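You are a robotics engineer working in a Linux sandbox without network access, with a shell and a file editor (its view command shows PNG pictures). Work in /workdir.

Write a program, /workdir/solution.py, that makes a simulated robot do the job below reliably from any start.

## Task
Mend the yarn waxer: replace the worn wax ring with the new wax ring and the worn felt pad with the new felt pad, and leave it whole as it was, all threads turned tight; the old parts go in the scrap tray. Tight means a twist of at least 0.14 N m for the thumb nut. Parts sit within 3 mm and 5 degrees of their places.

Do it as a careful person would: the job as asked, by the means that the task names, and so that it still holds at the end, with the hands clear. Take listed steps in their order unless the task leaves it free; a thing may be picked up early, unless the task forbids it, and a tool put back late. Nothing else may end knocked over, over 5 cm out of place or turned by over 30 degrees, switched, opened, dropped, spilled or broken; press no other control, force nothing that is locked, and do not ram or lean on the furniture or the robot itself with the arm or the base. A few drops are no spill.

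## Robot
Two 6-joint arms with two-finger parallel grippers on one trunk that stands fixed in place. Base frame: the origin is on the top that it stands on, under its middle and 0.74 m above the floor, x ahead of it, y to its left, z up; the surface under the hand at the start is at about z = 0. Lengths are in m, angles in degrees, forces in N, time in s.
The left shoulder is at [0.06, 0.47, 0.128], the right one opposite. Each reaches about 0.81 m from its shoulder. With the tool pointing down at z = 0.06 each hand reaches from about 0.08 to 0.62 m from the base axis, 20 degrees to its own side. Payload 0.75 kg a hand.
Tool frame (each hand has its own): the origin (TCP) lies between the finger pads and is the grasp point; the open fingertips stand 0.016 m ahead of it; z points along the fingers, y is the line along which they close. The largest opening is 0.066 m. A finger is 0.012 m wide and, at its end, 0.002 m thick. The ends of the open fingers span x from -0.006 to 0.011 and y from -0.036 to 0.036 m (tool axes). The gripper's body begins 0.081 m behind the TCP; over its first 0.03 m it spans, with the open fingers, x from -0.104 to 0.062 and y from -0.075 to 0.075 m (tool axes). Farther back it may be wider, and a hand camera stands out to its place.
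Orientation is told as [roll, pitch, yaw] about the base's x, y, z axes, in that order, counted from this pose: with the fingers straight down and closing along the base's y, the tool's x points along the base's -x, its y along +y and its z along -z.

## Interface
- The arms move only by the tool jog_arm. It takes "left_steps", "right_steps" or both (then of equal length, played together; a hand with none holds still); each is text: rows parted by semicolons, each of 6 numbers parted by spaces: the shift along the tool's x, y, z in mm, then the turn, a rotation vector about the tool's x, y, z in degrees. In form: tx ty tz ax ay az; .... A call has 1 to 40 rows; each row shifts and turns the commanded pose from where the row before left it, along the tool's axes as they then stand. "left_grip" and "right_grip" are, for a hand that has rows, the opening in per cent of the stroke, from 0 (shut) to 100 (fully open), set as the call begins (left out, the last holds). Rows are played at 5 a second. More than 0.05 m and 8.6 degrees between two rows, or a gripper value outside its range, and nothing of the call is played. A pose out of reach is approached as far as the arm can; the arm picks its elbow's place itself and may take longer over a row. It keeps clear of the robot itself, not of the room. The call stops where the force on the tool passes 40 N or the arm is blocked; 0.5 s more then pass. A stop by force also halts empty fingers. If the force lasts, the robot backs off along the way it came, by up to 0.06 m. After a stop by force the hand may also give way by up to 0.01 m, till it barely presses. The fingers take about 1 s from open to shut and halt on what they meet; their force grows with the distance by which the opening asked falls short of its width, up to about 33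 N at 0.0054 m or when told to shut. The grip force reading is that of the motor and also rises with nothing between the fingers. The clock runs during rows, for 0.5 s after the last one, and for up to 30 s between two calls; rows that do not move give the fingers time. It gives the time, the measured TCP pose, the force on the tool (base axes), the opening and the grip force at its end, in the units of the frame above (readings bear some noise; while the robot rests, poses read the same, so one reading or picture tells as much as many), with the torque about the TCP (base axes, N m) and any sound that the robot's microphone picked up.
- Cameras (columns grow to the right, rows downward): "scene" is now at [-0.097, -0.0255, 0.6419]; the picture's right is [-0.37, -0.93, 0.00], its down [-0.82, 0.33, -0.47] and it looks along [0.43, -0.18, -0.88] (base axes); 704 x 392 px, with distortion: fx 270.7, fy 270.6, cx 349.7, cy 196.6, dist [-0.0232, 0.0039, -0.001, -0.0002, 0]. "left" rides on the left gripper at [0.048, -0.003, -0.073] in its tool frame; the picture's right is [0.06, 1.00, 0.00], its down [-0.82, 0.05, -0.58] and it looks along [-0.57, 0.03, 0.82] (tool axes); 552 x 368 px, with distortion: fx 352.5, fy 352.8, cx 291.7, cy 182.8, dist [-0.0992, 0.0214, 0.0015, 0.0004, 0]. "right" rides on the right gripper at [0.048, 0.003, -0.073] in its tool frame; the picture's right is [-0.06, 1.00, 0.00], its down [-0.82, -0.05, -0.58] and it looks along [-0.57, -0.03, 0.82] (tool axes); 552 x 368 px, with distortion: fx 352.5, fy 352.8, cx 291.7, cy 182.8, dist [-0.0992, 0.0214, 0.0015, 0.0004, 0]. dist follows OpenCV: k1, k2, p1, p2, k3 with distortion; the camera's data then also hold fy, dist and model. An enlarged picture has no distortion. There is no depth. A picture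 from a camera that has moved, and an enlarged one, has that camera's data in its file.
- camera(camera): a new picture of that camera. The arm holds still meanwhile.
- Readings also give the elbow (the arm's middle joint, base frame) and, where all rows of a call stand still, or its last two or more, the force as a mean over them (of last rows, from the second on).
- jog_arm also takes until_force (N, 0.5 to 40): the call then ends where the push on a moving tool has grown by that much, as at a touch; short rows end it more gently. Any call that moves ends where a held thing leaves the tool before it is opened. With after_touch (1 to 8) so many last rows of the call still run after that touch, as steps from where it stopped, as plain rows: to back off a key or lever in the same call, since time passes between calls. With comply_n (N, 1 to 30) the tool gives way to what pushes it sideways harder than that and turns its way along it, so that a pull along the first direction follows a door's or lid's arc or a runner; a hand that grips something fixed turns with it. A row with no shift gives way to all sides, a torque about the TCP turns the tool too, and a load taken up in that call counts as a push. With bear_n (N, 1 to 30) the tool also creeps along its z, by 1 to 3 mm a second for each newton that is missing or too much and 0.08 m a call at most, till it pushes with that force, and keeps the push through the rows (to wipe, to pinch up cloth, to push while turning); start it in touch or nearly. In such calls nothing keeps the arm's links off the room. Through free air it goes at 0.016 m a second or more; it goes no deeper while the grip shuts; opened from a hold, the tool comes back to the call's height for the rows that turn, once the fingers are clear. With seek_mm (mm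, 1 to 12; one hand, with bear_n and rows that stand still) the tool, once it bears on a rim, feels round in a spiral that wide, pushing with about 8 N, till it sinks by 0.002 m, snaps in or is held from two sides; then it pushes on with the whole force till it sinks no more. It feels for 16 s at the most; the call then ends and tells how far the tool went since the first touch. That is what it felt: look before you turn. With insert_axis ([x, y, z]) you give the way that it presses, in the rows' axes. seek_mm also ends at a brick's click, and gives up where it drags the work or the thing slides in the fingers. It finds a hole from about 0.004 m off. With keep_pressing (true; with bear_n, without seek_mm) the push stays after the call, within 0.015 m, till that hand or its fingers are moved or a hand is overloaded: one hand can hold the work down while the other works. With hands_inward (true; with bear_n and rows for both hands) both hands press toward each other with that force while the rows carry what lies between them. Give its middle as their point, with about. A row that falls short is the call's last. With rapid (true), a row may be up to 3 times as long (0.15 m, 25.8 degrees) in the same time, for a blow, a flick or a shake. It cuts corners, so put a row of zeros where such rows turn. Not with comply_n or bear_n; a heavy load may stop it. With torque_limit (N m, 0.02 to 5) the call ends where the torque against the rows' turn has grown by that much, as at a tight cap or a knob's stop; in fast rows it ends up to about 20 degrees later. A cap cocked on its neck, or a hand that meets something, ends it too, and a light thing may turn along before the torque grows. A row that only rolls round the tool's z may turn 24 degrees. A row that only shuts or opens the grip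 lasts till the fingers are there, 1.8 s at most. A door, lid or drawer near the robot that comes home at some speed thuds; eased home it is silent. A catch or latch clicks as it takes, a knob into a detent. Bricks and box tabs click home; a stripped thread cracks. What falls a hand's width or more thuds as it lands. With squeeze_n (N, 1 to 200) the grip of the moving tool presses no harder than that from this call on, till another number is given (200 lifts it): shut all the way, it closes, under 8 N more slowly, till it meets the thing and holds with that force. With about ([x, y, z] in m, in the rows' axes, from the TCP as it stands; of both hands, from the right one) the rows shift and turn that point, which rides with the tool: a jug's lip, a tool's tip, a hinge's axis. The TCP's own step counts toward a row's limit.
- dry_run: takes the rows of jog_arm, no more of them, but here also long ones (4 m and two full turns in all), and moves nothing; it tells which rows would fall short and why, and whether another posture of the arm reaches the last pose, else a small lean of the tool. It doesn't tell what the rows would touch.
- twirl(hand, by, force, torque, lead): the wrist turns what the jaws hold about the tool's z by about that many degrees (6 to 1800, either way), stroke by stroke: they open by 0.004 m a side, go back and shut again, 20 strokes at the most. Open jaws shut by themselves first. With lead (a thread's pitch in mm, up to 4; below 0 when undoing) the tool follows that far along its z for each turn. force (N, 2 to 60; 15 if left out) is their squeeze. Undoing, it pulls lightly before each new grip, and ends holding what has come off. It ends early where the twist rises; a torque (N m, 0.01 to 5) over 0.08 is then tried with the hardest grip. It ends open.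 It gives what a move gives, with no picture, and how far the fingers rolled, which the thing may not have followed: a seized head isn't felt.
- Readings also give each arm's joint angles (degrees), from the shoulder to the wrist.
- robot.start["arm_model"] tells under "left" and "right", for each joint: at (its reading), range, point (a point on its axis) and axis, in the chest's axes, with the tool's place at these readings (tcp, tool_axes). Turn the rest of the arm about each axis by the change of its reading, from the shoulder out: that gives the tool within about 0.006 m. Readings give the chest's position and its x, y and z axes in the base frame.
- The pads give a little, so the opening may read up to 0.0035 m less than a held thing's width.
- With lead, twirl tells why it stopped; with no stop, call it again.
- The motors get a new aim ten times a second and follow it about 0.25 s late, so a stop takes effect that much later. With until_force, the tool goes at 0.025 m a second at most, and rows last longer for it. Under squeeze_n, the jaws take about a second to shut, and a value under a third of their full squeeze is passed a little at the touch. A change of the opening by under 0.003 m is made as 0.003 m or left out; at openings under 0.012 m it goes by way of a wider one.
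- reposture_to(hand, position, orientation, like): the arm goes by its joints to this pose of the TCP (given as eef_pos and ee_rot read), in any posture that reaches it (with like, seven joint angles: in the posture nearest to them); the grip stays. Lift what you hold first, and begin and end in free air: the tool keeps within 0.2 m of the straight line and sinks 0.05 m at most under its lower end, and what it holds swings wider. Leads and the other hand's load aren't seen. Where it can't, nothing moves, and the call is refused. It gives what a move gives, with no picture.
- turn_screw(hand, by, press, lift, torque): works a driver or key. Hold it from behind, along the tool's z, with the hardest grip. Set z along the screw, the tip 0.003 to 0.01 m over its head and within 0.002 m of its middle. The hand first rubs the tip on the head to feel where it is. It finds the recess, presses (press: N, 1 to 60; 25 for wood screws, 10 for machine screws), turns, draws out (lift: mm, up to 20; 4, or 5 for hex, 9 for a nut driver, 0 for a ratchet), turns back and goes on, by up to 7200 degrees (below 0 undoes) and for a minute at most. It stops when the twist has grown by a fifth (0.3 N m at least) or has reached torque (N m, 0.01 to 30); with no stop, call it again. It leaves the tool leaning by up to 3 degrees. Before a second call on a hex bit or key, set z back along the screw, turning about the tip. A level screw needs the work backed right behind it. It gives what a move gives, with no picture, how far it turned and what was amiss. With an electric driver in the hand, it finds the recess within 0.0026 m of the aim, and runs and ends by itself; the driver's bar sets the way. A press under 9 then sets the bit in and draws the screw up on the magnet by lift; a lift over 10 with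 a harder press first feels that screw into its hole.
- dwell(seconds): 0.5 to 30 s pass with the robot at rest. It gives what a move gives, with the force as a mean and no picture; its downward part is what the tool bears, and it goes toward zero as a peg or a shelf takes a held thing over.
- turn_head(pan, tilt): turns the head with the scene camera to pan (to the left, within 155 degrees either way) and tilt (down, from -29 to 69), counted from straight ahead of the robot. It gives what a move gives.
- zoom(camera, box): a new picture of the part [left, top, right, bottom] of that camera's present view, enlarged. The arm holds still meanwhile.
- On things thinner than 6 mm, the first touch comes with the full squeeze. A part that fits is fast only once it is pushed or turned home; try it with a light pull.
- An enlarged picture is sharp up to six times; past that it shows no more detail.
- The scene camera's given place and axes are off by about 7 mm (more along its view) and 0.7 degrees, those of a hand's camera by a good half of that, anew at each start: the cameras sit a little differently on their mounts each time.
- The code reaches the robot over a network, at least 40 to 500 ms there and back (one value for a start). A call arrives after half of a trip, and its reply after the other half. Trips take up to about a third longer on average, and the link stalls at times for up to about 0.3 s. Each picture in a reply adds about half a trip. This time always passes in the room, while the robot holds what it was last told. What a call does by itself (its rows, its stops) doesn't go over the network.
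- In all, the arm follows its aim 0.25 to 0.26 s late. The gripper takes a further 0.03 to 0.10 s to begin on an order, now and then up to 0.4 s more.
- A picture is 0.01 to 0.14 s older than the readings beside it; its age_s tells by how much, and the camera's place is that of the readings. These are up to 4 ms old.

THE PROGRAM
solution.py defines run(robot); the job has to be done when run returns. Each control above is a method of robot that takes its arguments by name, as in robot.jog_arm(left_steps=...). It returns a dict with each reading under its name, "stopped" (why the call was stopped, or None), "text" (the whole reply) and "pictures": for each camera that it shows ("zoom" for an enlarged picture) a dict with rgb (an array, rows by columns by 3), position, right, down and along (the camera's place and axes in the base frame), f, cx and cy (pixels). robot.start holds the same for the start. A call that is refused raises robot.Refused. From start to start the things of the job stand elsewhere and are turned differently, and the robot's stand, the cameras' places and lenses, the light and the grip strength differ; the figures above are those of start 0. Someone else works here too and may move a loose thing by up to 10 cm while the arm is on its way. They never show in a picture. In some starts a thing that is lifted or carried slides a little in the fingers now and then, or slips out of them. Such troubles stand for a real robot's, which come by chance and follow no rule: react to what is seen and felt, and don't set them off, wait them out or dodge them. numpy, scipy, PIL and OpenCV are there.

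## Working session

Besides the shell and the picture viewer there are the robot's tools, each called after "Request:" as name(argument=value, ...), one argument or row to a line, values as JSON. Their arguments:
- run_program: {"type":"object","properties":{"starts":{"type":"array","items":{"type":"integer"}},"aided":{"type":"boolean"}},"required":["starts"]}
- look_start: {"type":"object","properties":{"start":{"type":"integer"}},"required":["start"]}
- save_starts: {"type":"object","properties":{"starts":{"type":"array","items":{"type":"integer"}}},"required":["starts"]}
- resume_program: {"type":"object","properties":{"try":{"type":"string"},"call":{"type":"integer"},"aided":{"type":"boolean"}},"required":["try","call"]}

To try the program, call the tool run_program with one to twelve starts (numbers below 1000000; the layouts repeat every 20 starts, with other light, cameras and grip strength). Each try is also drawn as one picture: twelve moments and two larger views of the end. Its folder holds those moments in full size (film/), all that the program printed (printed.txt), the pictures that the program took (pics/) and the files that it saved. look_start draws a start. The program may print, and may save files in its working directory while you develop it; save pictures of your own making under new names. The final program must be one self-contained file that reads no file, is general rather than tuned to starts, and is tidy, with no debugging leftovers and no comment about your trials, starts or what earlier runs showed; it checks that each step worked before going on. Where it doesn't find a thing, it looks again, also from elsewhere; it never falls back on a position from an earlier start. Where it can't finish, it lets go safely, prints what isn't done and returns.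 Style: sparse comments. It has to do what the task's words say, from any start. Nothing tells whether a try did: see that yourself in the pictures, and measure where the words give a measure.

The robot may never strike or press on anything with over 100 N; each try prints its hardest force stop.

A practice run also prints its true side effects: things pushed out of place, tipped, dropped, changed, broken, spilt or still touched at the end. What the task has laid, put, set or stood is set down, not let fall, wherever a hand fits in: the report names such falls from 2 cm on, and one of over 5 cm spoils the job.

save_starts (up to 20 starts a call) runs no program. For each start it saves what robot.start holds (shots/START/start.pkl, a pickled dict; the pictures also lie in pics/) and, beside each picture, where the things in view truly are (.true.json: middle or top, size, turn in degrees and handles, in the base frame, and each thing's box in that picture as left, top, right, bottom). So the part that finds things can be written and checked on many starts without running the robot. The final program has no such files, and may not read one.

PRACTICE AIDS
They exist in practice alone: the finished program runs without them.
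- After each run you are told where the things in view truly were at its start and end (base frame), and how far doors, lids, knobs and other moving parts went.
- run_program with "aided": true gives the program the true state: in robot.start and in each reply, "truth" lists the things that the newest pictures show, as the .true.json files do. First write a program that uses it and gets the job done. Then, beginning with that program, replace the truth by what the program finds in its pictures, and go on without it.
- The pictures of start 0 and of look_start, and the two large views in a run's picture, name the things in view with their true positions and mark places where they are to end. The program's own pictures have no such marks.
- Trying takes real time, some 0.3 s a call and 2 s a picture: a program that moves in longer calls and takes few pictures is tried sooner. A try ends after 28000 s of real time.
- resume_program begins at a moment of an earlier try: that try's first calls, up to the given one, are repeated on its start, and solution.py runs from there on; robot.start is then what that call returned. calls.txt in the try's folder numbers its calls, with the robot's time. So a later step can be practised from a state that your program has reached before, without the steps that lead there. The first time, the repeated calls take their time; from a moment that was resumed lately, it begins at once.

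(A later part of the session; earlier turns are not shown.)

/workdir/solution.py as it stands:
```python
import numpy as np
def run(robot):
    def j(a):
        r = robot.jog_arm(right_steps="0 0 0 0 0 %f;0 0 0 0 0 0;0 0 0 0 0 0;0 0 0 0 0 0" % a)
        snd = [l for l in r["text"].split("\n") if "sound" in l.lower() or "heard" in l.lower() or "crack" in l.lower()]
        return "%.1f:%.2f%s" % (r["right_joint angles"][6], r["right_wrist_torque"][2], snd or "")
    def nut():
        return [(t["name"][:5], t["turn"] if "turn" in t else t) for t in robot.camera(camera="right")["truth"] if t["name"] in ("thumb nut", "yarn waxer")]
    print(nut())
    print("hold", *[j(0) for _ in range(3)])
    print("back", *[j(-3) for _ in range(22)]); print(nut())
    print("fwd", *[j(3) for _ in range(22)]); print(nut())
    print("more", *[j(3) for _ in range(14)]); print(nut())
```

```bash
cd /workdir && ls && wc -l src/*.py && cat build.sh && cat src/a_geom.py src/b_arm.py
```

```text
build.sh
dev
layouts.txt
old
pics
runs
shots
solution.py
src
start0
  105 src/a_geom.py
  134 src/b_arm.py
   40 src/c_shapes.py
  176 src/d_vision.py
   42 src/e_calib.py
   93 src/f_table.py
   97 src/g_parts.py
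  161 src/h_hand.py
  165 src/i_bench.py
  175 src/j_handling.py
  343 src/k_job.py
 1531 total
#!/bin/bash
cd /workdir
python3 - "$@" <<'P'
import glob,sys
s="\n\n".join(open(f).read().strip("\n")+"\n" for f in sorted(glob.glob("src/*.py")))
if "final" not in sys.argv:
    for f in sys.argv[1:]: s+="\n\n"+open(f).read()
    s+=open("dev/tail.py").read()
open("solution.py","w").write(s);compile(s,"s","exec");print(len(s.splitlines()),"lines")
P
"""Mend the yarn waxer: swap its wax ring and felt pad, and put it together again."""
from functools import cached_property, lru_cache
from itertools import product
from operator import itemgetter

import cv2
import numpy as np
from scipy.spatial.transform import Rotation

MM = 0.001
DEG = np.pi / 180
UP = np.array([0.0, 0.0, 1.0])
FINGERS_DOWN = np.diag([-1.0, 1.0, -1.0])
first = itemgetter(0)


class Trouble(Exception):
    """A step did not work."""


def pose(R, t):
    T = np.eye(4)
    T[:3, :3], T[:3, 3] = R, t
    return T


def inv(T):
    return pose(T[:3, :3].T, -T[:3, :3].T @ T[:3, 3])


def apply(T, points):
    return np.asarray(points, float) @ T[:3, :3].T + T[:3, 3]


def turn(vector):
    return Rotation.from_rotvec(vector).as_matrix()


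def rotvec(R):
    return Rotation.from_matrix(R).as_rotvec()


def norm(v):
    return float(np.linalg.norm(v))


def unit(v):
    return np.asarray(v, float) / (norm(v) + 1e-12)


def skew(v):
    return np.cross(np.eye(3), v)


def nudged(T, twist):
    """T turned about its own origin by twist[3:] and shifted by twist[:3], in the outer axes."""
    return pose(turn(twist[3:]) @ T[:3, :3], T[:3, 3] + twist[:3])


def twist_to(T, goal):
    return np.r_[goal[:3, 3] - T[:3, 3], rotvec(goal[:3, :3] @ T[:3, :3].T)]


def shifted(T, shift):
    return pose(T[:3, :3], T[:3, 3] + shift)


def turned(T, point, vector):
    """T turned about a point."""
    return pose(turn(vector), point) @ shifted(T, -point)


def at_height(T, z):
    return shifted(T, (z - T[2, 3]) * UP)


def upright(position, yaw=0.0):
    return pose(turn(yaw * UP), position)


def hand_pose(position, yaw):
    return pose(turn(yaw * UP) @ FINGERS_DOWN, position)


def yaw_of(T):
    return float(np.arctan2(-T[0, 1], T[1, 1]))


def tilt_of(T):
    return float(np.arccos(min(1.0, abs(T[2, 2]))))


def swing(a, b):
    """The shortest turn that takes direction a to direction b, as a rotation vector."""
    axis = np.cross(a, b)
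    return unit(axis) * np.arctan2(norm(axis), np.dot(a, b))


def heading(yaw):
    return np.array([np.cos(yaw), np.sin(yaw), 0.0])


def wrap(angle, period=2 * np.pi):
    return (angle + period / 2) % period - period / 2

JOINTS = [0, 1, 3, 4, 5, 6]


class Kinematics:
    def __init__(self, start, side):
        model, chest = start["arm_model"][side], np.array(start["chest position"])
        self.home = np.radians(model["at"])[JOINTS]
        self.points = np.array(model["point"])[JOINTS] + chest
        self.axes = np.array([unit(model["axis"][j]) for j in JOINTS])
        R = Rotation.from_matrix(np.array(model["tool_axes"]).T).as_matrix()
        self.tool = pose(R, model["tcp"] + chest)
        self.shoulder, self.wrist = self.points[1], apply(inv(self.tool), self.points[4])
        self.span = norm(self.points[2] - self.points[1]) + norm(self.points[4] - self.points[2])

    def links(self, q):
        T, axes, points = np.eye(4), [], []
        for axis, point, R in zip(self.axes, self.points, turn(self.axes * (q - self.home)[:, None])):
            axes.append(T[:3, :3] @ axis)
            points.append(apply(T, point))
            T = T @ pose(R, point - R @ point)
        return T @ self.tool, np.array(axes), np.array(points)

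    def forward(self, q):
        """The tool's pose and its Jacobian."""
        T, axes, points = self.links(q)
        return T, np.vstack([np.cross(axes, T[:3, 3] - points).T, axes.T])

    def solve(self, goal, q):
        q = np.array(q, float)
        for _ in range(40):
            T, J = self.forward(q)
            step = np.linalg.solve(J.T @ J + 1e-6 * np.eye(6), J.T @ twist_to(T, goal))
            size = abs(step).max()
            q += step * min(1.0, 0.3 / (size + 1e-12))
            if size < 1e-6:
                break
        return q


class Arm:
    """An arm whose readings are off by joint offsets and whose joints stick within a band round their aim."""
    STROKE = 0.0661
    LEVERS = np.array([0.45, 0.45, 0.35, 0.2, 0.2, 0.02])
    BANDS = np.array([0.17, 0.62, 0.42, 0.25, 0.22, 0.2]) * DEG

    def __init__(self, robot, side, error):
        self.robot, self.side, self.error = robot, side, error
        self.chain = Kinematics(robot.start, side)
        self.note(robot.start)
        self.aim, self.strain = self.read, np.zeros(6)

    def note(self, reply):
        R = Rotation.from_euler("xyz", reply[self.side + "_ee_rot"], degrees=True).as_matrix()
        self.read = pose(R @ FINGERS_DOWN, reply[self.side + "_eef_pos"])
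        self.q = self.chain.solve(self.read, np.radians(reply[self.side + "_joint angles"])[JOINTS])
        self.width = reply[self.side + "_gripper_width"]
        self.force = np.array(reply[self.side + "_ft_force"])
        self.twist = float(np.dot(reply[self.side + "_wrist_torque"], self.read[:3, 2]))

    @property
    def pose(self):
        """Where the hand truly is."""
        return self.chain.forward(self.q + self.error[:6])[0] @ nudged(np.eye(4), self.error[6:])

    @property
    def lag(self):
        return np.clip(self.chain.solve(self.aim, self.q) - self.q, -2.5 * DEG, 2.5 * DEG)

    def joints_for(self, goal):
        return self.chain.solve(goal @ inv(nudged(np.eye(4), self.error[6:])), self.q) - self.error[:6]

    def joint_way(self, start, q):
        """How the joints run at the end of a straight way from the pose start to q."""
        T, J = self.chain.forward(q)
        return np.linalg.solve(J.T @ J + 1e-6 * np.eye(6), J.T @ twist_to(start, T))

    def bearing(self, point):
        return np.arctan2(*(point - self.chain.shoulder)[1::-1])

    def roll_at(self, T):
        return wrap(yaw_of(T) - self.bearing(apply(T, self.chain.wrist)))

    def reaches(self, T):
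        tip, wrist = apply(T, [np.zeros(3), self.chain.wrist]) - self.chain.shoulder
        roll, out = abs(self.roll_at(T)), norm(wrist[:2])
        nearest = 0.155 if roll < 30 * DEG or T[2, 3] > 0.14 else 0.19
        if min(norm(tip[:2]), out) < nearest or norm(wrist) > self.chain.span - 0.014 or roll > 150 * DEG:
            return False
        slope = np.arctan2(wrist[2], out) - np.arccos(norm(wrist) / self.chain.span)
        forearm = np.cos(slope) * unit(wrist * [1, 1, 0]) + np.sin(slope) * UP
        return forearm @ T[:3, 2] > np.cos(100 * DEG)

    def command(self, aim, step=0.03, spin=7 * DEG, rest=0, opening=None, **options):
        """Moves the commanded pose straight to aim, and returns why it stopped short, if it did."""
        twist = twist_to(self.aim, aim)
        count = int(np.clip(np.ceil(max(norm(twist[:3]) / step, norm(twist[3:]) / spin)), 1, 40 - rest))
        rows, T = [], self.aim
        for _ in range(count):
            rows.append(np.r_[twist[:3] @ T[:3, :3] / MM, twist[3:] @ T[:3, :3] / DEG] / count)
            T = nudged(T, twist / count)
        rows += [np.zeros(6)] * rest
        options[self.side + "_steps"] = "; ".join(" ".join("%.4f" % v for v in row) for row in rows)
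        if opening is not None:
            options[self.side + "_grip"] = float(np.clip(100 * opening / self.STROKE, 0, 100))
        before, lag = self.read, self.lag
        reply = self.robot.jog_arm(**options)
        self.note(reply)
        if reply["stopped"]:
            self.aim, self.strain = self.read, np.zeros(6)
        else:
            self.aim, went = aim, self.joint_way(before, self.q)
            self.strain = np.clip(self.strain + (self.lag - lag) / self.BANDS + went / (0.4 * DEG), -1, 1)
        return reply["stopped"]

    def move(self, goal, **options):
        """Heads for goal. The aim of a joint that has to set off or turn back first crosses that joint's band."""
        q = self.joints_for(goal)
        way = self.joint_way(self.read, q)
        share = np.clip(abs(way) * self.LEVERS / (2.5 * MM), 0, 1)
        lead = self.lag + share * (np.sign(way) - self.strain) * self.BANDS - 0.3 * (1 - share) * (q - self.q)
        return self.command(self.chain.forward(q + lead)[0], **options)

    def settle(self, goal, within):
        for _ in range(3):
            if norm(twist_to(self.pose, goal) * [1, 1, 1, 0.06, 0.06, 0.02]) > within:
                self.move(goal)

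    def roll(self, angle, advance=0.0, **options):
        """Turns the last joint alone, while the hand goes along its axis by advance."""
        steps = int(np.ceil(abs(angle) / (170 * DEG)))
        for _ in range(steps):
            stopped = self.command(self.aim @ upright(advance / steps * UP, angle / steps), **options)
            if stopped:
                return stopped
```

```bash
cd /workdir && cat src/g_parts.py src/h_hand.py
```

```text
class Part:
    """A round part of the waxer. Its pose is that of the middle of its underside; sizes are given in mm."""

    def __init__(self, name, diameter, height, seat, tint, bevel=0.7, hole=9.4, neck=0, soft=False):
        self.name, self.tint, self.soft = name, np.float32(tint), soft
        self.radius, self.height, self.seat, self.hole = np.array([diameter / 2, height, seat, hole / 2]) * MM
        self.solid = puck(self.radius, neck * MM, self.height, bevel * MM)
        self.gap = min(4 * MM, 0.28 * self.height) if hole else 2 * MM

    def middle(self, T):
        return apply(T, self.height / 2 * UP)

    def resting(self, spot, lean=np.zeros(3)):
        """The pose in which the part, leaning so, has its middle over spot and its lowest point at spot's height."""
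        T = pose(turn(lean), np.zeros(3))
        lowest = min(0.0, apply(T, self.solid)[:, 2].min())
        return shifted(T, spot - self.middle(T) * [1, 1, 0] - lowest * UP)

    def ring_on_face(self, view, T, radius):
        upper = apply(inv(T), view.pose[:3, 3])[2] > self.height / 2
        return view.outline(apply(T, circle(radius, upper * self.height)))

    def contours(self, view):
        def at(T, reach):
            found = [(ANY_COLOUR, *view.along(view.outline(apply(T, self.solid)), 72))]
            if self.hole and reach < 9:
                found.append((ANY_COLOUR, *view.along(self.ring_on_face(view, T, self.hole), 20)))
            return found
        return at

    @lru_cache(maxsize=4)
    def likeness(self, view):
        """How well each pixel has the part's colour, from -1 to 1."""
        low, high = self.tint
        beyond = np.max(np.maximum(low - view.tint, view.tint - high) * [1, 1, 0.4], axis=2)
        return np.float32(ramp(beyond, 0.03, -0.03)) * view.clear

    def scores(self, view, T, shifts):
        """How well edges and colour agree with the part at T, for each of these shifts in the picture."""
        stretches = [view.along(view.outline(apply(T, self.solid)), 48)]
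        if self.hole:
            stretches += [view.along(self.ring_on_face(view, T, radius), 16) for radius in (self.radius, self.hole)]
        uv, normals = view.across(*map(np.vstack, zip(*stretches)))
        xx, xy, yy = np.moveaxis(sample(view.edges, uv + shifts), -1, 0)
        edges = xx * normals[:, 0] ** 2 + 2 * xy * normals.prod(1) + yy * normals[:, 1] ** 2
        inner = 0.75 * uv[:48:2] + 0.25 * uv[:48].mean(0)
        return edges.mean(1) + 0.3 * sample(self.likeness(view), inner + shifts).mean(1)

    def search(self, view, T, radius):
        """Slides the part over the picture by up to radius. Gives the best score and the pose that has it."""
        depth = max(0.03, apply(inv(view.pose), self.middle(T))[2])
        reach = radius / depth * view.focal[0]
        step = np.linspace(-reach, reach, 2 * int(np.clip(reach / 1.5, 1, 22)) + 1)
        shifts = np.stack(np.meshgrid(step, step), -1).reshape(-1, 1, 2)
        scores = self.scores(view, T, shifts)
        return scores.max(), shifted(T, view.pose[:3, :2] @ (shifts[scores.argmax(), 0] / view.focal) * depth)

    def fit(self, view, T, guess, shift, height, lean):
        """Fits the part, which is expected at T within these deviations along its own axes. Gives score and pose."""
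        axes = np.kron(np.eye(2), T[:3, :3])
        spread = axes @ variances(shift, shift, height, lean, lean, 1e-3) @ axes.T
        fit = Fit(view, T, spread, self.contours(view), (6, 4, 3, 2, 2), twist_to(T, guess))
        return fit.share * self.scores(view, fit.pose, np.zeros((1, 1, 2)))[0], fit.pose

    def find(self, view, poses, radius, *deviations):
        """The score and pose of the best fit within radius of any of these poses."""
        found = sorted((self.search(view, T, radius) + (T,) for T in poses), key=first, reverse=True)
        return max((self.fit(view, T, guess, *deviations) for _, guess, T in found[:3]), key=first)


def waxer_contours(view, stack):
    """The plate's outline, and those of the porcelain discs and the nut where they stand out from what is behind.

    The plate's near sides mirror the table, so they serve for a rough fit only.
    """
    mixes = {"plate": GREEN, "disc": WHITE, "nut": BLACK}
    alike = {"disc": ("disc",), "nut": ("weight", "pad", "ring")}
    bodies = [("plate", PLATE)] + [(part.name.split()[-1], part.solid + height * UP) for part, height in stack.items()]
    posts = [puck(0.012, PLATE_TOP, 0.065, 0) + [side * 0.085, 0, 0] for side in (1, -1)]
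    posts.append(puck(0.005, PLATE_TOP, STUD_TOP, 0))

    def at(T, reach):
        outlines = [view.outline(apply(T, solid)) for _, solid in bodies]
        corners = [view.flat(outline) for outline in outlines]
        found, margin = [], min(reach, 8) + 2
        for i, (kind, _) in enumerate(bodies):
            if kind != "plate" and (kind not in mixes or reach > 6):
                continue
            points, directions = view.along(outlines[i], 200 if kind == "plate" else 60)
            hiding = corners[i + 1:] + [corners[k] for k in range(i) if bodies[k][0] in alike[kind]]
            if kind == "plate":
                hiding += [view.flat(view.outline(apply(T, post))) for post in posts]
            shown = ~np.any([view.covered(points, c, margin) for c in hiding] + [np.zeros(len(points))], 0)
            shown &= (apply(inv(T), points)[:, 2] > 11 * MM) | (reach > 10)
            found.append((mixes[kind], points[shown], directions[shown]))
        return found
    return at
SAFE_HEIGHT = 0.155
SEEN = 0.4
YAWS = np.arange(-180, 180, 15) * DEG


def backed(T, up, back=0.0):
    return T @ upright([back, 0, -up])


class Hand(Arm):
    """An arm with its camera and the part that it holds. hold is that part's pose in the tool frame."""
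    BODY = hand_underside(Arm.STROKE)

    def __init__(self, robot, side, error):
        super().__init__(robot, side, error)
        self.told_mount = self.mount = inv(self.read) @ View(robot.start["pictures"][side]).pose
        self.part, self.hold, self.pinched = None, None, False
        self.room = Room(np.zeros(CELLS.shape[:2]))

    def camera(self):
        return self.pose @ self.mount

    def picture(self):
        view = View(self.robot.camera(camera=self.side)["pictures"][self.side])
        self.read = view.pose @ inv(self.told_mount)
        self.q = self.chain.solve(self.read, self.q)
        view.pose = self.camera()
        return view

    def calibrate(self):
        mount, share = find_mount(self.picture(), self.pose, self.width)
        if share > 0.6:
            self.mount = mount
        return share > 0.85

    def look(self):
        """A view with the fingers and the held part screened off, from which that part's hold is measured anew."""
        view = self.picture()
        for finger in fingers(self.width + (2 * MM if self.part else 0)):
            view.screen(apply(self.pose, finger))
        if self.part:
            self.measure_hold(view)
            view.screen(apply(self.pose @ self.hold, self.part.solid))
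        return view

    def measure_hold(self, view):
        part, T = self.part, self.pose @ self.hold
        poses = [turned(shifted(T, sunk * self.pose[:3, 2]), part.middle(T), pitch * self.pose[:3, 1])
                 for sunk, pitch in product([0, -5 * MM, 5 * MM], np.radians([0, -15, 15, -30, 30]))]
        slid = part.find(view, poses, 8 * MM, 5 * MM, 4 * MM, 8 * DEG)
        kept = part.find(view, [T], 2 * MM, 2 * MM, 1.5 * MM, 2 * DEG)
        score, T = slid if slid[0] > kept[0] + 0.12 else kept
        if score > SEEN:
            self.hold = inv(self.pose) @ T
        else:
            self.pinch()

    def pinch(self):
        """Closes on lightly held felt, after which the opening tells whether it is there."""
        if self.part.soft and not self.pinched:
            self.command(self.aim, rest=6, opening=0, squeeze_n=6)
            self.pinched = True
        self.check_hold()

    def check_hold(self):
        part = self.part
        if part and self.width < 1.2 * part.radius:
            self.part = None
            raise Trouble("the %s slipped out of the fingers" % part.name)

    def solids(self):
        """Convex solids that hold the hand and the arm."""
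        elbow, wrist = self.chain.links(self.q)[2][[2, 4]]
        ball = slab(0.055, 0.055, -0.055, 0.055, 0.03)
        hand = np.vstack([self.BODY, grid(0.085, 0.075, -0.14, 0.1) - [0.02, 0, 0]])
        return [apply(self.pose, hand)] + [np.vstack([ball + a, ball + b]) for a, b in (
            (wrist, apply(self.pose, -0.14 * UP)), (wrist, elbow), (elbow, self.chain.shoulder))]

    def step(self, goal, **options):
        """Heads for goal, minding the held part. Tells whether the hand met something."""
        for _ in range(6):
            stopped = self.move(goal, **options) or ""
            self.check_hold()
            if "left the tool" not in stopped:
                return bool(stopped)
        return False

    def go(self, goal, **options):
        if goal[2, 3] < min(SAFE_HEIGHT, self.pose[2, 3]) - 5 * MM:
            options.update(until_force=20, step=0.01)
        for _ in range(2):
            if not self.step(goal, **options) or norm(twist_to(self.pose, goal)[:3]) < 4 * MM:
                return
            options = dict(until_force=15, step=0.01)
        raise Trouble("the %s hand met something on its way" % self.side)

    def glide(self, goal, up, heights, force=12):
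        """Goes along up, each step making good the last one's miss, till it touches. Tells whether it did."""
        for height in heights:
            aim = shifted(goal, height * up)
            way = np.sign(twist_to(self.pose, aim)[:3] @ up) * up
            if self.step(aim, step=0.005, until_force=force) or self.force @ way < -force:
                return True
        return False

    def rise(self):
        if self.pose[2, 3] < SAFE_HEIGHT - 8 * MM:
            self.go(at_height(self.pose, SAFE_HEIGHT), step=0.02)

    def clearance(self, *poses):
        """The room that the hand has on straight ways through these poses."""
        way = [nudged(a, share * twist_to(a, b)) for a, b in zip(poses, poses[1:]) for share in np.linspace(0, 1, 7)]
        return np.mean([min(4, self.room.around(apply(T, self.BODY))) for T in way or poses])

    def travel(self, goal, **options):
        """Goes up, across and round what stands tall, and down to goal."""
        self.rise()
        start, above = self.pose, at_height(goal, max(goal[2, 3], SAFE_HEIGHT))
        rolls = [self.roll_at(start), self.roll_at(above)]
        points = (start[:3, 3] + above[:3, 3]) / 2 - np.outer([0, 0.05, 0.1], [1, 0, 0])
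        vias = [hand_pose(point, self.bearing(point) + np.mean(rolls)) for point in points]
        vias = vias[:1] + [T for T in vias[1:] if self.reaches(T)]
        choice = np.argmax([self.clearance(start, T, above) - 0.3 * i for i, T in enumerate(vias)])
        if choice or abs(rolls[1] - rolls[0]) > 90 * DEG:
            self.go(vias[choice])
        self.go(above, **options)
        if above[2, 3] > goal[2, 3] + MM:
            self.go(goal)

    def withdraw(self):
        goal = hand_pose([0.3, self.chain.shoulder[1], 0.21], 0)
        if norm(twist_to(self.pose, goal)[:3]) > 0.02:
            self.travel(goal)

    def visit(self, target, back, side=0.0):
        """Looks at target from about that far short of it, and from that far round to the side."""
        def vantage(far, angle):
            yaw = self.bearing(target) + side + angle
            T = at_height(hand_pose(target - far * heading(yaw), yaw), SAFE_HEIGHT + 4 * MM)
            return (self.clearance(T) - 40 * (far - back) - abs(angle) if self.reaches(T) else -np.inf), T
        merit, T = max((vantage(*choice) for choice in product(back + np.arange(0, 0.25, 0.02), YAWS)), key=first)
        if merit == -np.inf:
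            raise Trouble("the %s hand can't get near enough to look" % self.side)
        self.travel(T, opening=None if self.part else self.STROKE)
        return self.look()

    def grip(self, part, squeeze=16):
        """Felt is only just dented, or its hole would clamp the spindle."""
        opening, squeeze = (2 * part.radius - 3 * MM, 200) if part.soft else (0, squeeze)
        self.pinched = False
        if self.command(self.aim, rest=2, opening=opening, squeeze_n=squeeze):
            self.command(self.aim, rest=2, opening=opening if self.width > opening + 2.5 * MM else None)

    def open(self, opening):
        self.part = None
        self.command(self.aim, rest=1, opening=opening)

    def let_go(self):
        self.open(2 * self.part.radius + 0.012)
        self.go(backed(self.pose, 0.02), step=0.01)
        self.rise()
```

```bash
cd /workdir && cat src/i_bench.py src/j_handling.py
```

```text
LEANS = [lean * DEG * heading(way * DEG) for lean in (20, 40, 65, 90) for way in range(0, 360, 30)]


class Bench:
    """What lies where on the table, as the cameras tell it.

    stack holds the heights of the parts on the spindle, loose the poses of those that lie about.
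    """
    AREA = grid(0.26, 0.52, 0) + [0.3, -0.05, 0]

    def __init__(self, robot):
        self.robot, self.calibration = robot, Calibration()
        self.right, self.left = self.hands = [Hand(robot, side, self.calibration.errors[side]) for side in ("right", "left")]
        white = [[-0.32, -0.5, -0.45], [-0.08, -0.2, 1.2]]
        self.lower_disc = Part("lower disc", 48, 9, 35, white)
        self.old_ring = Part("worn wax ring", 38, 16, 44, [[-0.05, -0.05, -1.1], [0.16, 0.28, -0.2]], bevel=1)
        self.disc = Part("porcelain disc", 48, 9, 60, white)
        self.old_pad = Part("worn felt pad", 32, 9, 69, [[-0.3, -0.5, -1.7], [0, -0.15, -0.45]], soft=True)
        self.weight = Part("brass weight", 34, 16, 78, [[-0.05, 0.6, -2], [0.45, 2.2, 1]], bevel=1)
        self.nut = Part("thumb nut", 29.8, 19, 96, [[-0.35, -0.6, -3.5], [0.03, -0.12, -1]], bevel=2, hole=0, neck=5)
        self.ring = Part("new wax ring", 38, 16, 44, [[-0.35, 0.22, -0.7], [0.1, 1, 1.2]], bevel=1)
        self.pad = Part("new felt pad", 32, 9, 69, [[0.4, -0.7, -2.6], [1.8, -0.1, -0.2]], soft=True)
        built = (self.lower_disc, self.old_ring, self.disc, self.old_pad, self.weight, self.nut)
        self.stack, self.loose = {part: part.seat for part in built}, {}
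        self.head = self.overview = self.close_up = None
        self.waxer = self.tray = self.board = self.wood = self.tall = None

    def aim_head(self, pan, tilt):
        self.robot.turn_head(pan=pan, tilt=tilt)
        self.head = View(self.robot.camera(camera="scene")["pictures"]["scene"])
        self.head.told = self.head.pose

    def from_head(self, view):
        return nudged(view.told, self.calibration.errors["scene"])

    def zoom(self, points):
        """An enlarged view of these points from the head."""
        self.head.pose = self.from_head(self.head)
        uv = self.head.pixels(points)
        low = np.clip(uv.min(0), 0, self.head.size - 30)
        high = np.clip(uv.max(0), low + 30, self.head.size)
        view = View(self.robot.zoom(camera="scene", box=[int(v) for v in (*low, *high)])["pictures"]["zoom"])
        view.told = view.pose
        view.pose = self.from_head(view)
        for solid in self.right.solids() + self.left.solids():
            view.screen(solid)
        return view

    def sight(self, view, camera, guess=None):
        reaches = (8, 6, 4, 3, 2) if guess is None else (25, 15, 10, 6, 4, 3, 2)
        T = self.calibration.sight(view, camera, waxer_contours(view, self.stack), reaches, guess)
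        if T is not None:
            self.waxer = T
        return T is not None

    def sight_waxer(self, hand, view):
        """Measures the waxer in a hand's view. Tells whether it is about where it was."""
        self.calibration.loosen_waxer(0.7 * MM, 0.4 * DEG)
        if self.sight(view, hand.camera):
            return True
        yaws = self.calibration.state[32] + np.radians([-6, 0, 6])
        evidence = from_above(view, greenness(view), PLATE_TOP)
        guess, _ = find_rectangle(evidence, PLATE_HALF, cells_near(self.waxer[:3, 3], 0.05), yaws)
        return self.sight(view, hand.camera, guess)

    def survey(self):
        """Finds the waxer, the board, the tray, the bare wood and whatever stands tall. Tells whether it could."""
        view = self.overview = self.zoom(self.AREA)
        T, score = find_rectangle(from_above(view, greenness(view), PLATE_TOP), PLATE_HALF)
        if score < 0.45:
            return False
        self.calibration.place_waxer(T)
        self.close_up = self.zoom(apply(T, slab(0.13, 0.07, 0, 0.06, 0.01)))
        if not self.sight(self.close_up, lambda: self.from_head(self.close_up), T):
            return False
        view.pose = self.from_head(view)
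        known = cells_in(self.waxer, PLATE_HALF + 5 * MM)
        self.board, _ = find_rectangle(np.where(known, -1, from_above(view, greyness(view), BOARD_TOP)), BOARD_HALF)
        known |= cells_in(self.board, BOARD_HALF + 5 * MM)
        self.tray, score = find_rectangle(np.where(known, -1, from_above(view, greyness(view), TRAY_RIM)), TRAY_HALF)
        known |= cells_in(self.tray, TRAY_HALF + 15 * MM)
        wood = from_above(view, woodness(view), 0)
        self.wood = wood > 0
        self.tall = rising_outward((wood < 0) & ~known)
        self.right.room = self.left.room = self.room()
        return score > 0.35

    def sight_tray(self, view):
        evidence = from_above(view, greyness(view), TRAY_RIM) * ~cells_in(self.waxer, PLATE_HALF + 0.02)
        T, score = find_rectangle(evidence, TRAY_HALF, cells_near(self.tray[:3, 3], 0.03))
        if score > 0.35:
            self.tray = T
        return score > 0.35

    def on_spindle(self, height, yaw=0.0):
        return upright(apply(self.waxer, height * UP), yaw)

    def in_tray(self, part):
        if part not in self.loose:
            return False
        place = apply(inv(self.tray), part.middle(self.loose[part]))
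        return (abs(place[:2]) < TRAY_HALF - 0.6 * part.radius).all() and tilt_of(self.loose[part]) < 12 * DEG

    def floor(self):
        """The heights of the surfaces on which a part can lie."""
        heights = np.zeros(CELLS.shape[:2], np.float32)
        heights[cells_in(self.board, BOARD_HALF)] = BOARD_TOP
        heights[cells_in(self.tray, TRAY_HALF)] = TRAY_FLOOR
        heights[cells_in(self.waxer, PLATE_HALF)] = PLATE_TOP
        return heights

    def heights(self, but=None, spindle=True):
        heights = np.maximum(self.floor(), self.tall)
        rim = cells_in(self.tray, TRAY_HALF + 3 * MM) & ~cells_in(self.tray, TRAY_HALF - 8 * MM)
        things = [(rim, TRAY_RIM), (cells_near(np.zeros(2), 0.06), 0.06), (cells_near(np.zeros(2), 0.03), 1)]
        things += [(cells_near(hand.chain.shoulder, 0.085), 0.14) for hand in self.hands]
        things += [(cells_near(apply(self.waxer, [x, 0, 0]), 0.015), 0.072) for x in (-0.085, 0.085)]
        things += [(cells_near(self.waxer[:3, 3], 0.025), 0.122)] * spindle
        things += [(cells_near(part.middle(T), part.radius), apply(T, part.solid)[:, 2].max() + 3 * MM)
                   for part, T in self.loose.items() if part is not but]
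        for cells, height in things:
            heights[cells] = np.maximum(heights[cells], height)
        return heights

    def room(self, but=None, spindle=True):
        return Room(self.heights(but, spindle))

    def forget(self, part):
        self.stack.pop(part, None)
        self.loose.pop(part, None)

    def find_on_spindle(self, view, part):
        """Tells whether the part is on the spindle, and notes how high."""
        poses = [self.on_spindle(height) for height in np.arange(part.seat, STUD_TOP - 2 * MM, 3 * MM)]
        score, T = part.find(view, poses, 1 * MM, 0.6 * MM, 3 * MM, 1.5 * DEG)
        if score > SEEN:
            self.forget(part)
            self.stack[part] = apply(inv(self.waxer), T[:3, 3])[2]
        return score > SEEN

    def identify(self, view, part, point, radius):
        """The score and pose of the part, looked for within radius of point, lying flat or otherwise."""
        floor = self.floor()[cell_of(point)]
        spot = point * [1, 1, 0] + floor * UP
        flat = [part.resting(spot + rise * UP) for rise in np.array([0, -6, 6, -12, 12]) * MM]
        flat = part.find(view, flat, radius, radius, 4 * MM, 1 * DEG)
        leaning = part.find(view, [part.resting(spot - floor / 2 * UP, lean) for lean in LEANS], radius, radius, radius, 8 * DEG)
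        return leaning if leaning[0] > flat[0] + 0.08 and tilt_of(leaning[1]) > 7 * DEG else flat

    def likely_places(self, view, part):
        """Where, of all that the view shows of the table, things look most like the part."""
        floor, found, places = self.floor(), [], []
        for point in CELLS[48::24, ::24].reshape(-1, 2):
            T = upright([*point, floor[cell_of(point)]])
            if view.shows(T[:3, 3], -20) and self.tall[cell_of(point)] < 0.15:
                found.append(part.search(view, T, 0.035))
        taken = [other.middle(T) for other, T in self.loose.items() if other is not part]
        barred = (self.tall > 0.06) | cells_near(np.zeros(2), 0.06)
        barred |= cells_near(self.right.chain.shoulder, 0.135) | cells_near(self.left.chain.shoulder, 0.135)
        for _, T in sorted(found, key=first, reverse=True):
            sight = part.middle(T) - view.pose[:3, 3]
            point = part.middle(T) + sight * (floor[cell_of(T[:3, 3])] - T[2, 3]) / sight[2]
            if not barred[cell_of(point)] and all(norm((point - p)[:2]) > 0.02 for p in taken + places):
                places.append(point)
        return places[:4]
HEAD_POSES = [(-5, 62), (-25, 58), (15, 58), (-5, 48)]
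TRAY_SPOTS = np.array(list(product([-25, 25, -40, 40], [0, -15, 15], [TRAY_FLOOR / MM]))) * MM


class Handling:
    """Finding, taking and setting down parts."""

    def __init__(self, robot):
        self.bench = Bench(robot)
        self.right, self.left = self.hands = self.bench.hands
        self.misses = []

    def holder(self, part):
        return next((hand for hand in self.hands if hand.part is part), None)

    def make_way_for(self, hand):
        (self.left if hand is self.right else self.right).withdraw()

    def survey(self):
        for hand in self.hands:
            hand.withdraw()
        if self.bench.head and self.bench.survey():
            return
        for pan, tilt in HEAD_POSES:
            self.bench.aim_head(pan, tilt)
            if self.bench.survey():
                return
        raise Trouble("the waxer and the tray can't be seen")

    def look_at_waxer(self, hand, back=0.07):
        self.make_way_for(hand)
        for attempt, side in enumerate(np.radians([0, 0, 40])):
            if attempt == 1:
                self.survey()
            view = hand.visit(self.bench.waxer[:3, 3], 0.18 if hand.part else back, side)
            if self.bench.sight_waxer(hand, view):
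                return view
        raise Trouble("the waxer can't be made out from near")

    def look_for(self, part, last_seen=None):
        """Finds a part anew: from the head, then with the hands' cameras."""
        bench = self.bench
        bench.forget(part)
        if bench.find_on_spindle(bench.close_up, part) or self.spot(part, bench.overview):
            return
        targets = [bench.waxer[:3, 3], bench.board[:3, 3], bench.tray[:3, 3]]
        for target, side in product(targets if last_seen is None else [last_seen] + targets, np.radians([0, 60])):
            hand = self.left if target[1] > 0.04 else self.right
            self.make_way_for(hand)
            view = hand.visit(target, 0.1, side)
            if (bench.sight_waxer(hand, view) and bench.find_on_spindle(view, part)) or self.spot(part, view):
                return
        raise Trouble("the %s can't be found" % part.name)

    def spot(self, part, view):
        """Tells whether the view shows the part lying somewhere. Places where a hand has missed it count for less."""
        bench, found = self.bench, [(0.0, None)]
        for point in bench.likely_places(view, part):
            near = bench.zoom(point + slab(0.05, 0.05, -0.01, 0.02, 0.005)) if view is bench.overview else view
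            score, T = bench.identify(near, part, point, 0.015)
            found.append((score - 0.15 * sum(p is part and norm(q - point) < 0.025 for p, q in self.misses), T))
            if found[-1][0] > 2 * SEEN:
                break
        score, T = max(found, key=first)
        if score > SEEN:
            point = part.middle(T)
            bench.loose[part] = part.resting(point * [1, 1, 0] + bench.floor()[cell_of(point)] * UP, rotvec(T[:3, :3]))
        return score > SEEN

    @staticmethod
    def grasp(part, T, yaw=0.0, pitch=0.0):
        """The hand's pose that has the part at T across a diameter, with the fingertips just clear of its underside."""
        depth = part.height / 2 - part.gap + 3 * MM * abs(np.sin(pitch))
        R = T[:3, :3] @ turn(yaw * UP) @ FINGERS_DOWN @ turn([0, pitch, 0])
        return pose(R, part.middle(T) - R @ [TIP_MIDDLE, 0, TIPS - depth])

    @staticmethod
    def best_pose(hand, room, choices, opening):
        """Of these (cost, pose) the pose within reach that has most room for its cost, if any."""
        points = hand_underside(opening)
        usable = [(room.around(apply(T, points)) - 0.6 * abs(hand.roll_at(T)) - cost, T) for cost, T in choices
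                  if T[2, 2] < -np.cos(48 * DEG) and all(map(hand.reaches, (T, at_height(T, SAFE_HEIGHT))))]
        return max(usable, key=first)[1] if usable else None

    def plan_grasp(self, hand, part):
        T = self.bench.loose[part]
        pitches = np.radians([0] if tilt_of(T) < 7 * DEG else [0, -30, 30, -60, 60, -90, 90])
        choices = [(3 * abs(pitch), self.grasp(part, T, yaw, pitch)) for yaw, pitch in product(YAWS, pitches)]
        choices = [(cost + 12 * abs(grasp[2, 1]) + tilt_of(grasp), grasp) for cost, grasp in choices]
        return self.best_pose(hand, self.bench.room(but=part), choices, 2 * part.radius + 0.016)

    def close_on(self, hand, part, T, grasp, measure):
        """Takes hold of the part at T. measure(view) gives its pose once more, from just above it."""
        hold = inv(grasp) @ T
        clear = TIPS - apply(hold, part.solid)[:, 2].min() + 4 * MM
        hand.go(backed(grasp, clear + 8 * MM), opening=2 * part.radius + 0.016)
        T = measure(hand.look())
        grasp = T @ inv(hold)
        if hand.glide(grasp, -grasp[:3, 2], (clear, 5 * MM, 0)) and norm(twist_to(hand.pose, grasp)[:3]) > 2.5 * MM:
            raise Trouble("the fingers met something beside the %s" % part.name)
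        hand.settle(grasp, 1.6 * MM)
        hand.grip(part)
        if abs(hand.width - 2 * part.radius + 2.5 * MM) > 4.5 * MM:
            raise Trouble("the fingers missed the %s" % part.name)
        hold = inv(hand.pose) @ T
        hand.part, hand.hold = part, shifted(hold, [0, -part.middle(hold)[1], 0])

    def pick(self, hand, part, grasp):
        bench = self.bench
        self.make_way_for(hand)
        hand.travel(backed(grasp, 0.055, 0.02), opening=hand.STROKE)
        point = part.middle(bench.loose[part])
        score, T = bench.identify(hand.look(), part, point, 0.025)
        if score < SEEN:
            self.misses.append((part, point))
            raise Trouble("the %s isn't where it was" % part.name)
        bench.loose[part] = T
        grasp = self.plan_grasp(hand, part)
        if grasp is None:
            return
        if norm(twist_to(hand.pose, grasp)[3:]) > 20 * DEG:
            hand.travel(backed(grasp, 0.055))

        def measure(view):
            score, near = part.find(view, [T], 8 * MM, 4 * MM, 3 * MM, (1 if tilt_of(T) < 7 * DEG else 4) * DEG)
            if score < SEEN:
                raise Trouble("the %s isn't where it was" % part.name)
            return near
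        self.close_on(hand, part, T, grasp, measure)
        del bench.loose[part]
        hand.go(shifted(hand.pose, 0.02 * UP), step=0.01)
        hand.look()

    def free_spots(self, part, hands):
        """Places on bare wood or on the board where these hands can set the part down and take it up."""
        bench = self.bench
        heights, points = bench.heights(but=part), hand_underside(2 * part.radius + 0.016)
        room, margin = Room(heights), part.radius + 0.012
        board = cells_in(bench.board, BOARD_HALF - margin) & (grown(heights > BOARD_TOP + MM, margin) == 0)
        usable = (board | (grown(~bench.wood | (heights > 0), margin) == 0)) & (CELLS[..., 0] > 0.05)
        for hand in hands:
            usable &= cells_near(hand.chain.shoulder, 0.535) & ~cells_near(hand.chain.shoulder, 0.23)
        spots = np.dstack([CELLS, heights])[::4, ::4][usable[::4, ::4]]
        merit = -8 * np.linalg.norm(spots - bench.waxer[:3, 3], axis=1) - 1.0 * (spots[:, 2] > 0)
        if len(hands) == 1:
            merit -= 3 * (np.linalg.norm(spots - self.left.chain.shoulder, axis=1) < 0.6)
        for hand in hands:
            bearing = np.arctan2(*(spots - hand.chain.shoulder).T[1::-1])
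            merit += np.max([room.around(apply(self.grasp(part, np.eye(4), yaw), points) + spots[:, None])
                             - 0.6 * abs(wrap(yaw - bearing)) for yaw in YAWS[::2]], axis=0)
        return spots[np.argsort(-merit)[:3]]

    def set_down(self, hand, spots):
        """Sets the held part down on the best of these spots, as flat as a lean of the hand can make it."""
        bench, part = self.bench, hand.part

        def over(spot, yaw):
            lean = swing(hand.hold[:3, 2], -UP)
            T = pose(turn(yaw * UP) @ FINGERS_DOWN @ turn(unit(lean) * min(norm(lean), 35 * DEG)), np.zeros(3))
            held = T @ hand.hold
            return shifted(T, part.middle(part.resting(spot, rotvec(held[:3, :3]))) - part.middle(held))

        choices = [(0.02 * i, over(spot, yaw)) for i, spot in enumerate(spots) for yaw in YAWS]
        goal = self.best_pose(hand, bench.room(but=part), choices, 2 * part.radius + 0.012)
        if goal is None:
            raise Trouble("there is no place for the %s" % part.name)
        spot = min(spots, key=lambda spot: norm(spot - part.middle(goal @ hand.hold)))
        hand.travel(shifted(goal, 0.035 * UP))
        hand.look()
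        goal = over(spot, yaw_of(goal))
        touched = hand.glide(goal, UP, np.array([14, 4, -8, -18]) * MM, force=10)
        if not touched or hand.pose[2, 3] > goal[2, 3] + 8 * MM:
            raise Trouble("the place for the %s isn't clear" % part.name)
        bench.loose[part] = upright(part.middle(hand.pose @ hand.hold) * [1, 1, 0] + spot[2] * UP)
        hand.let_go()
```

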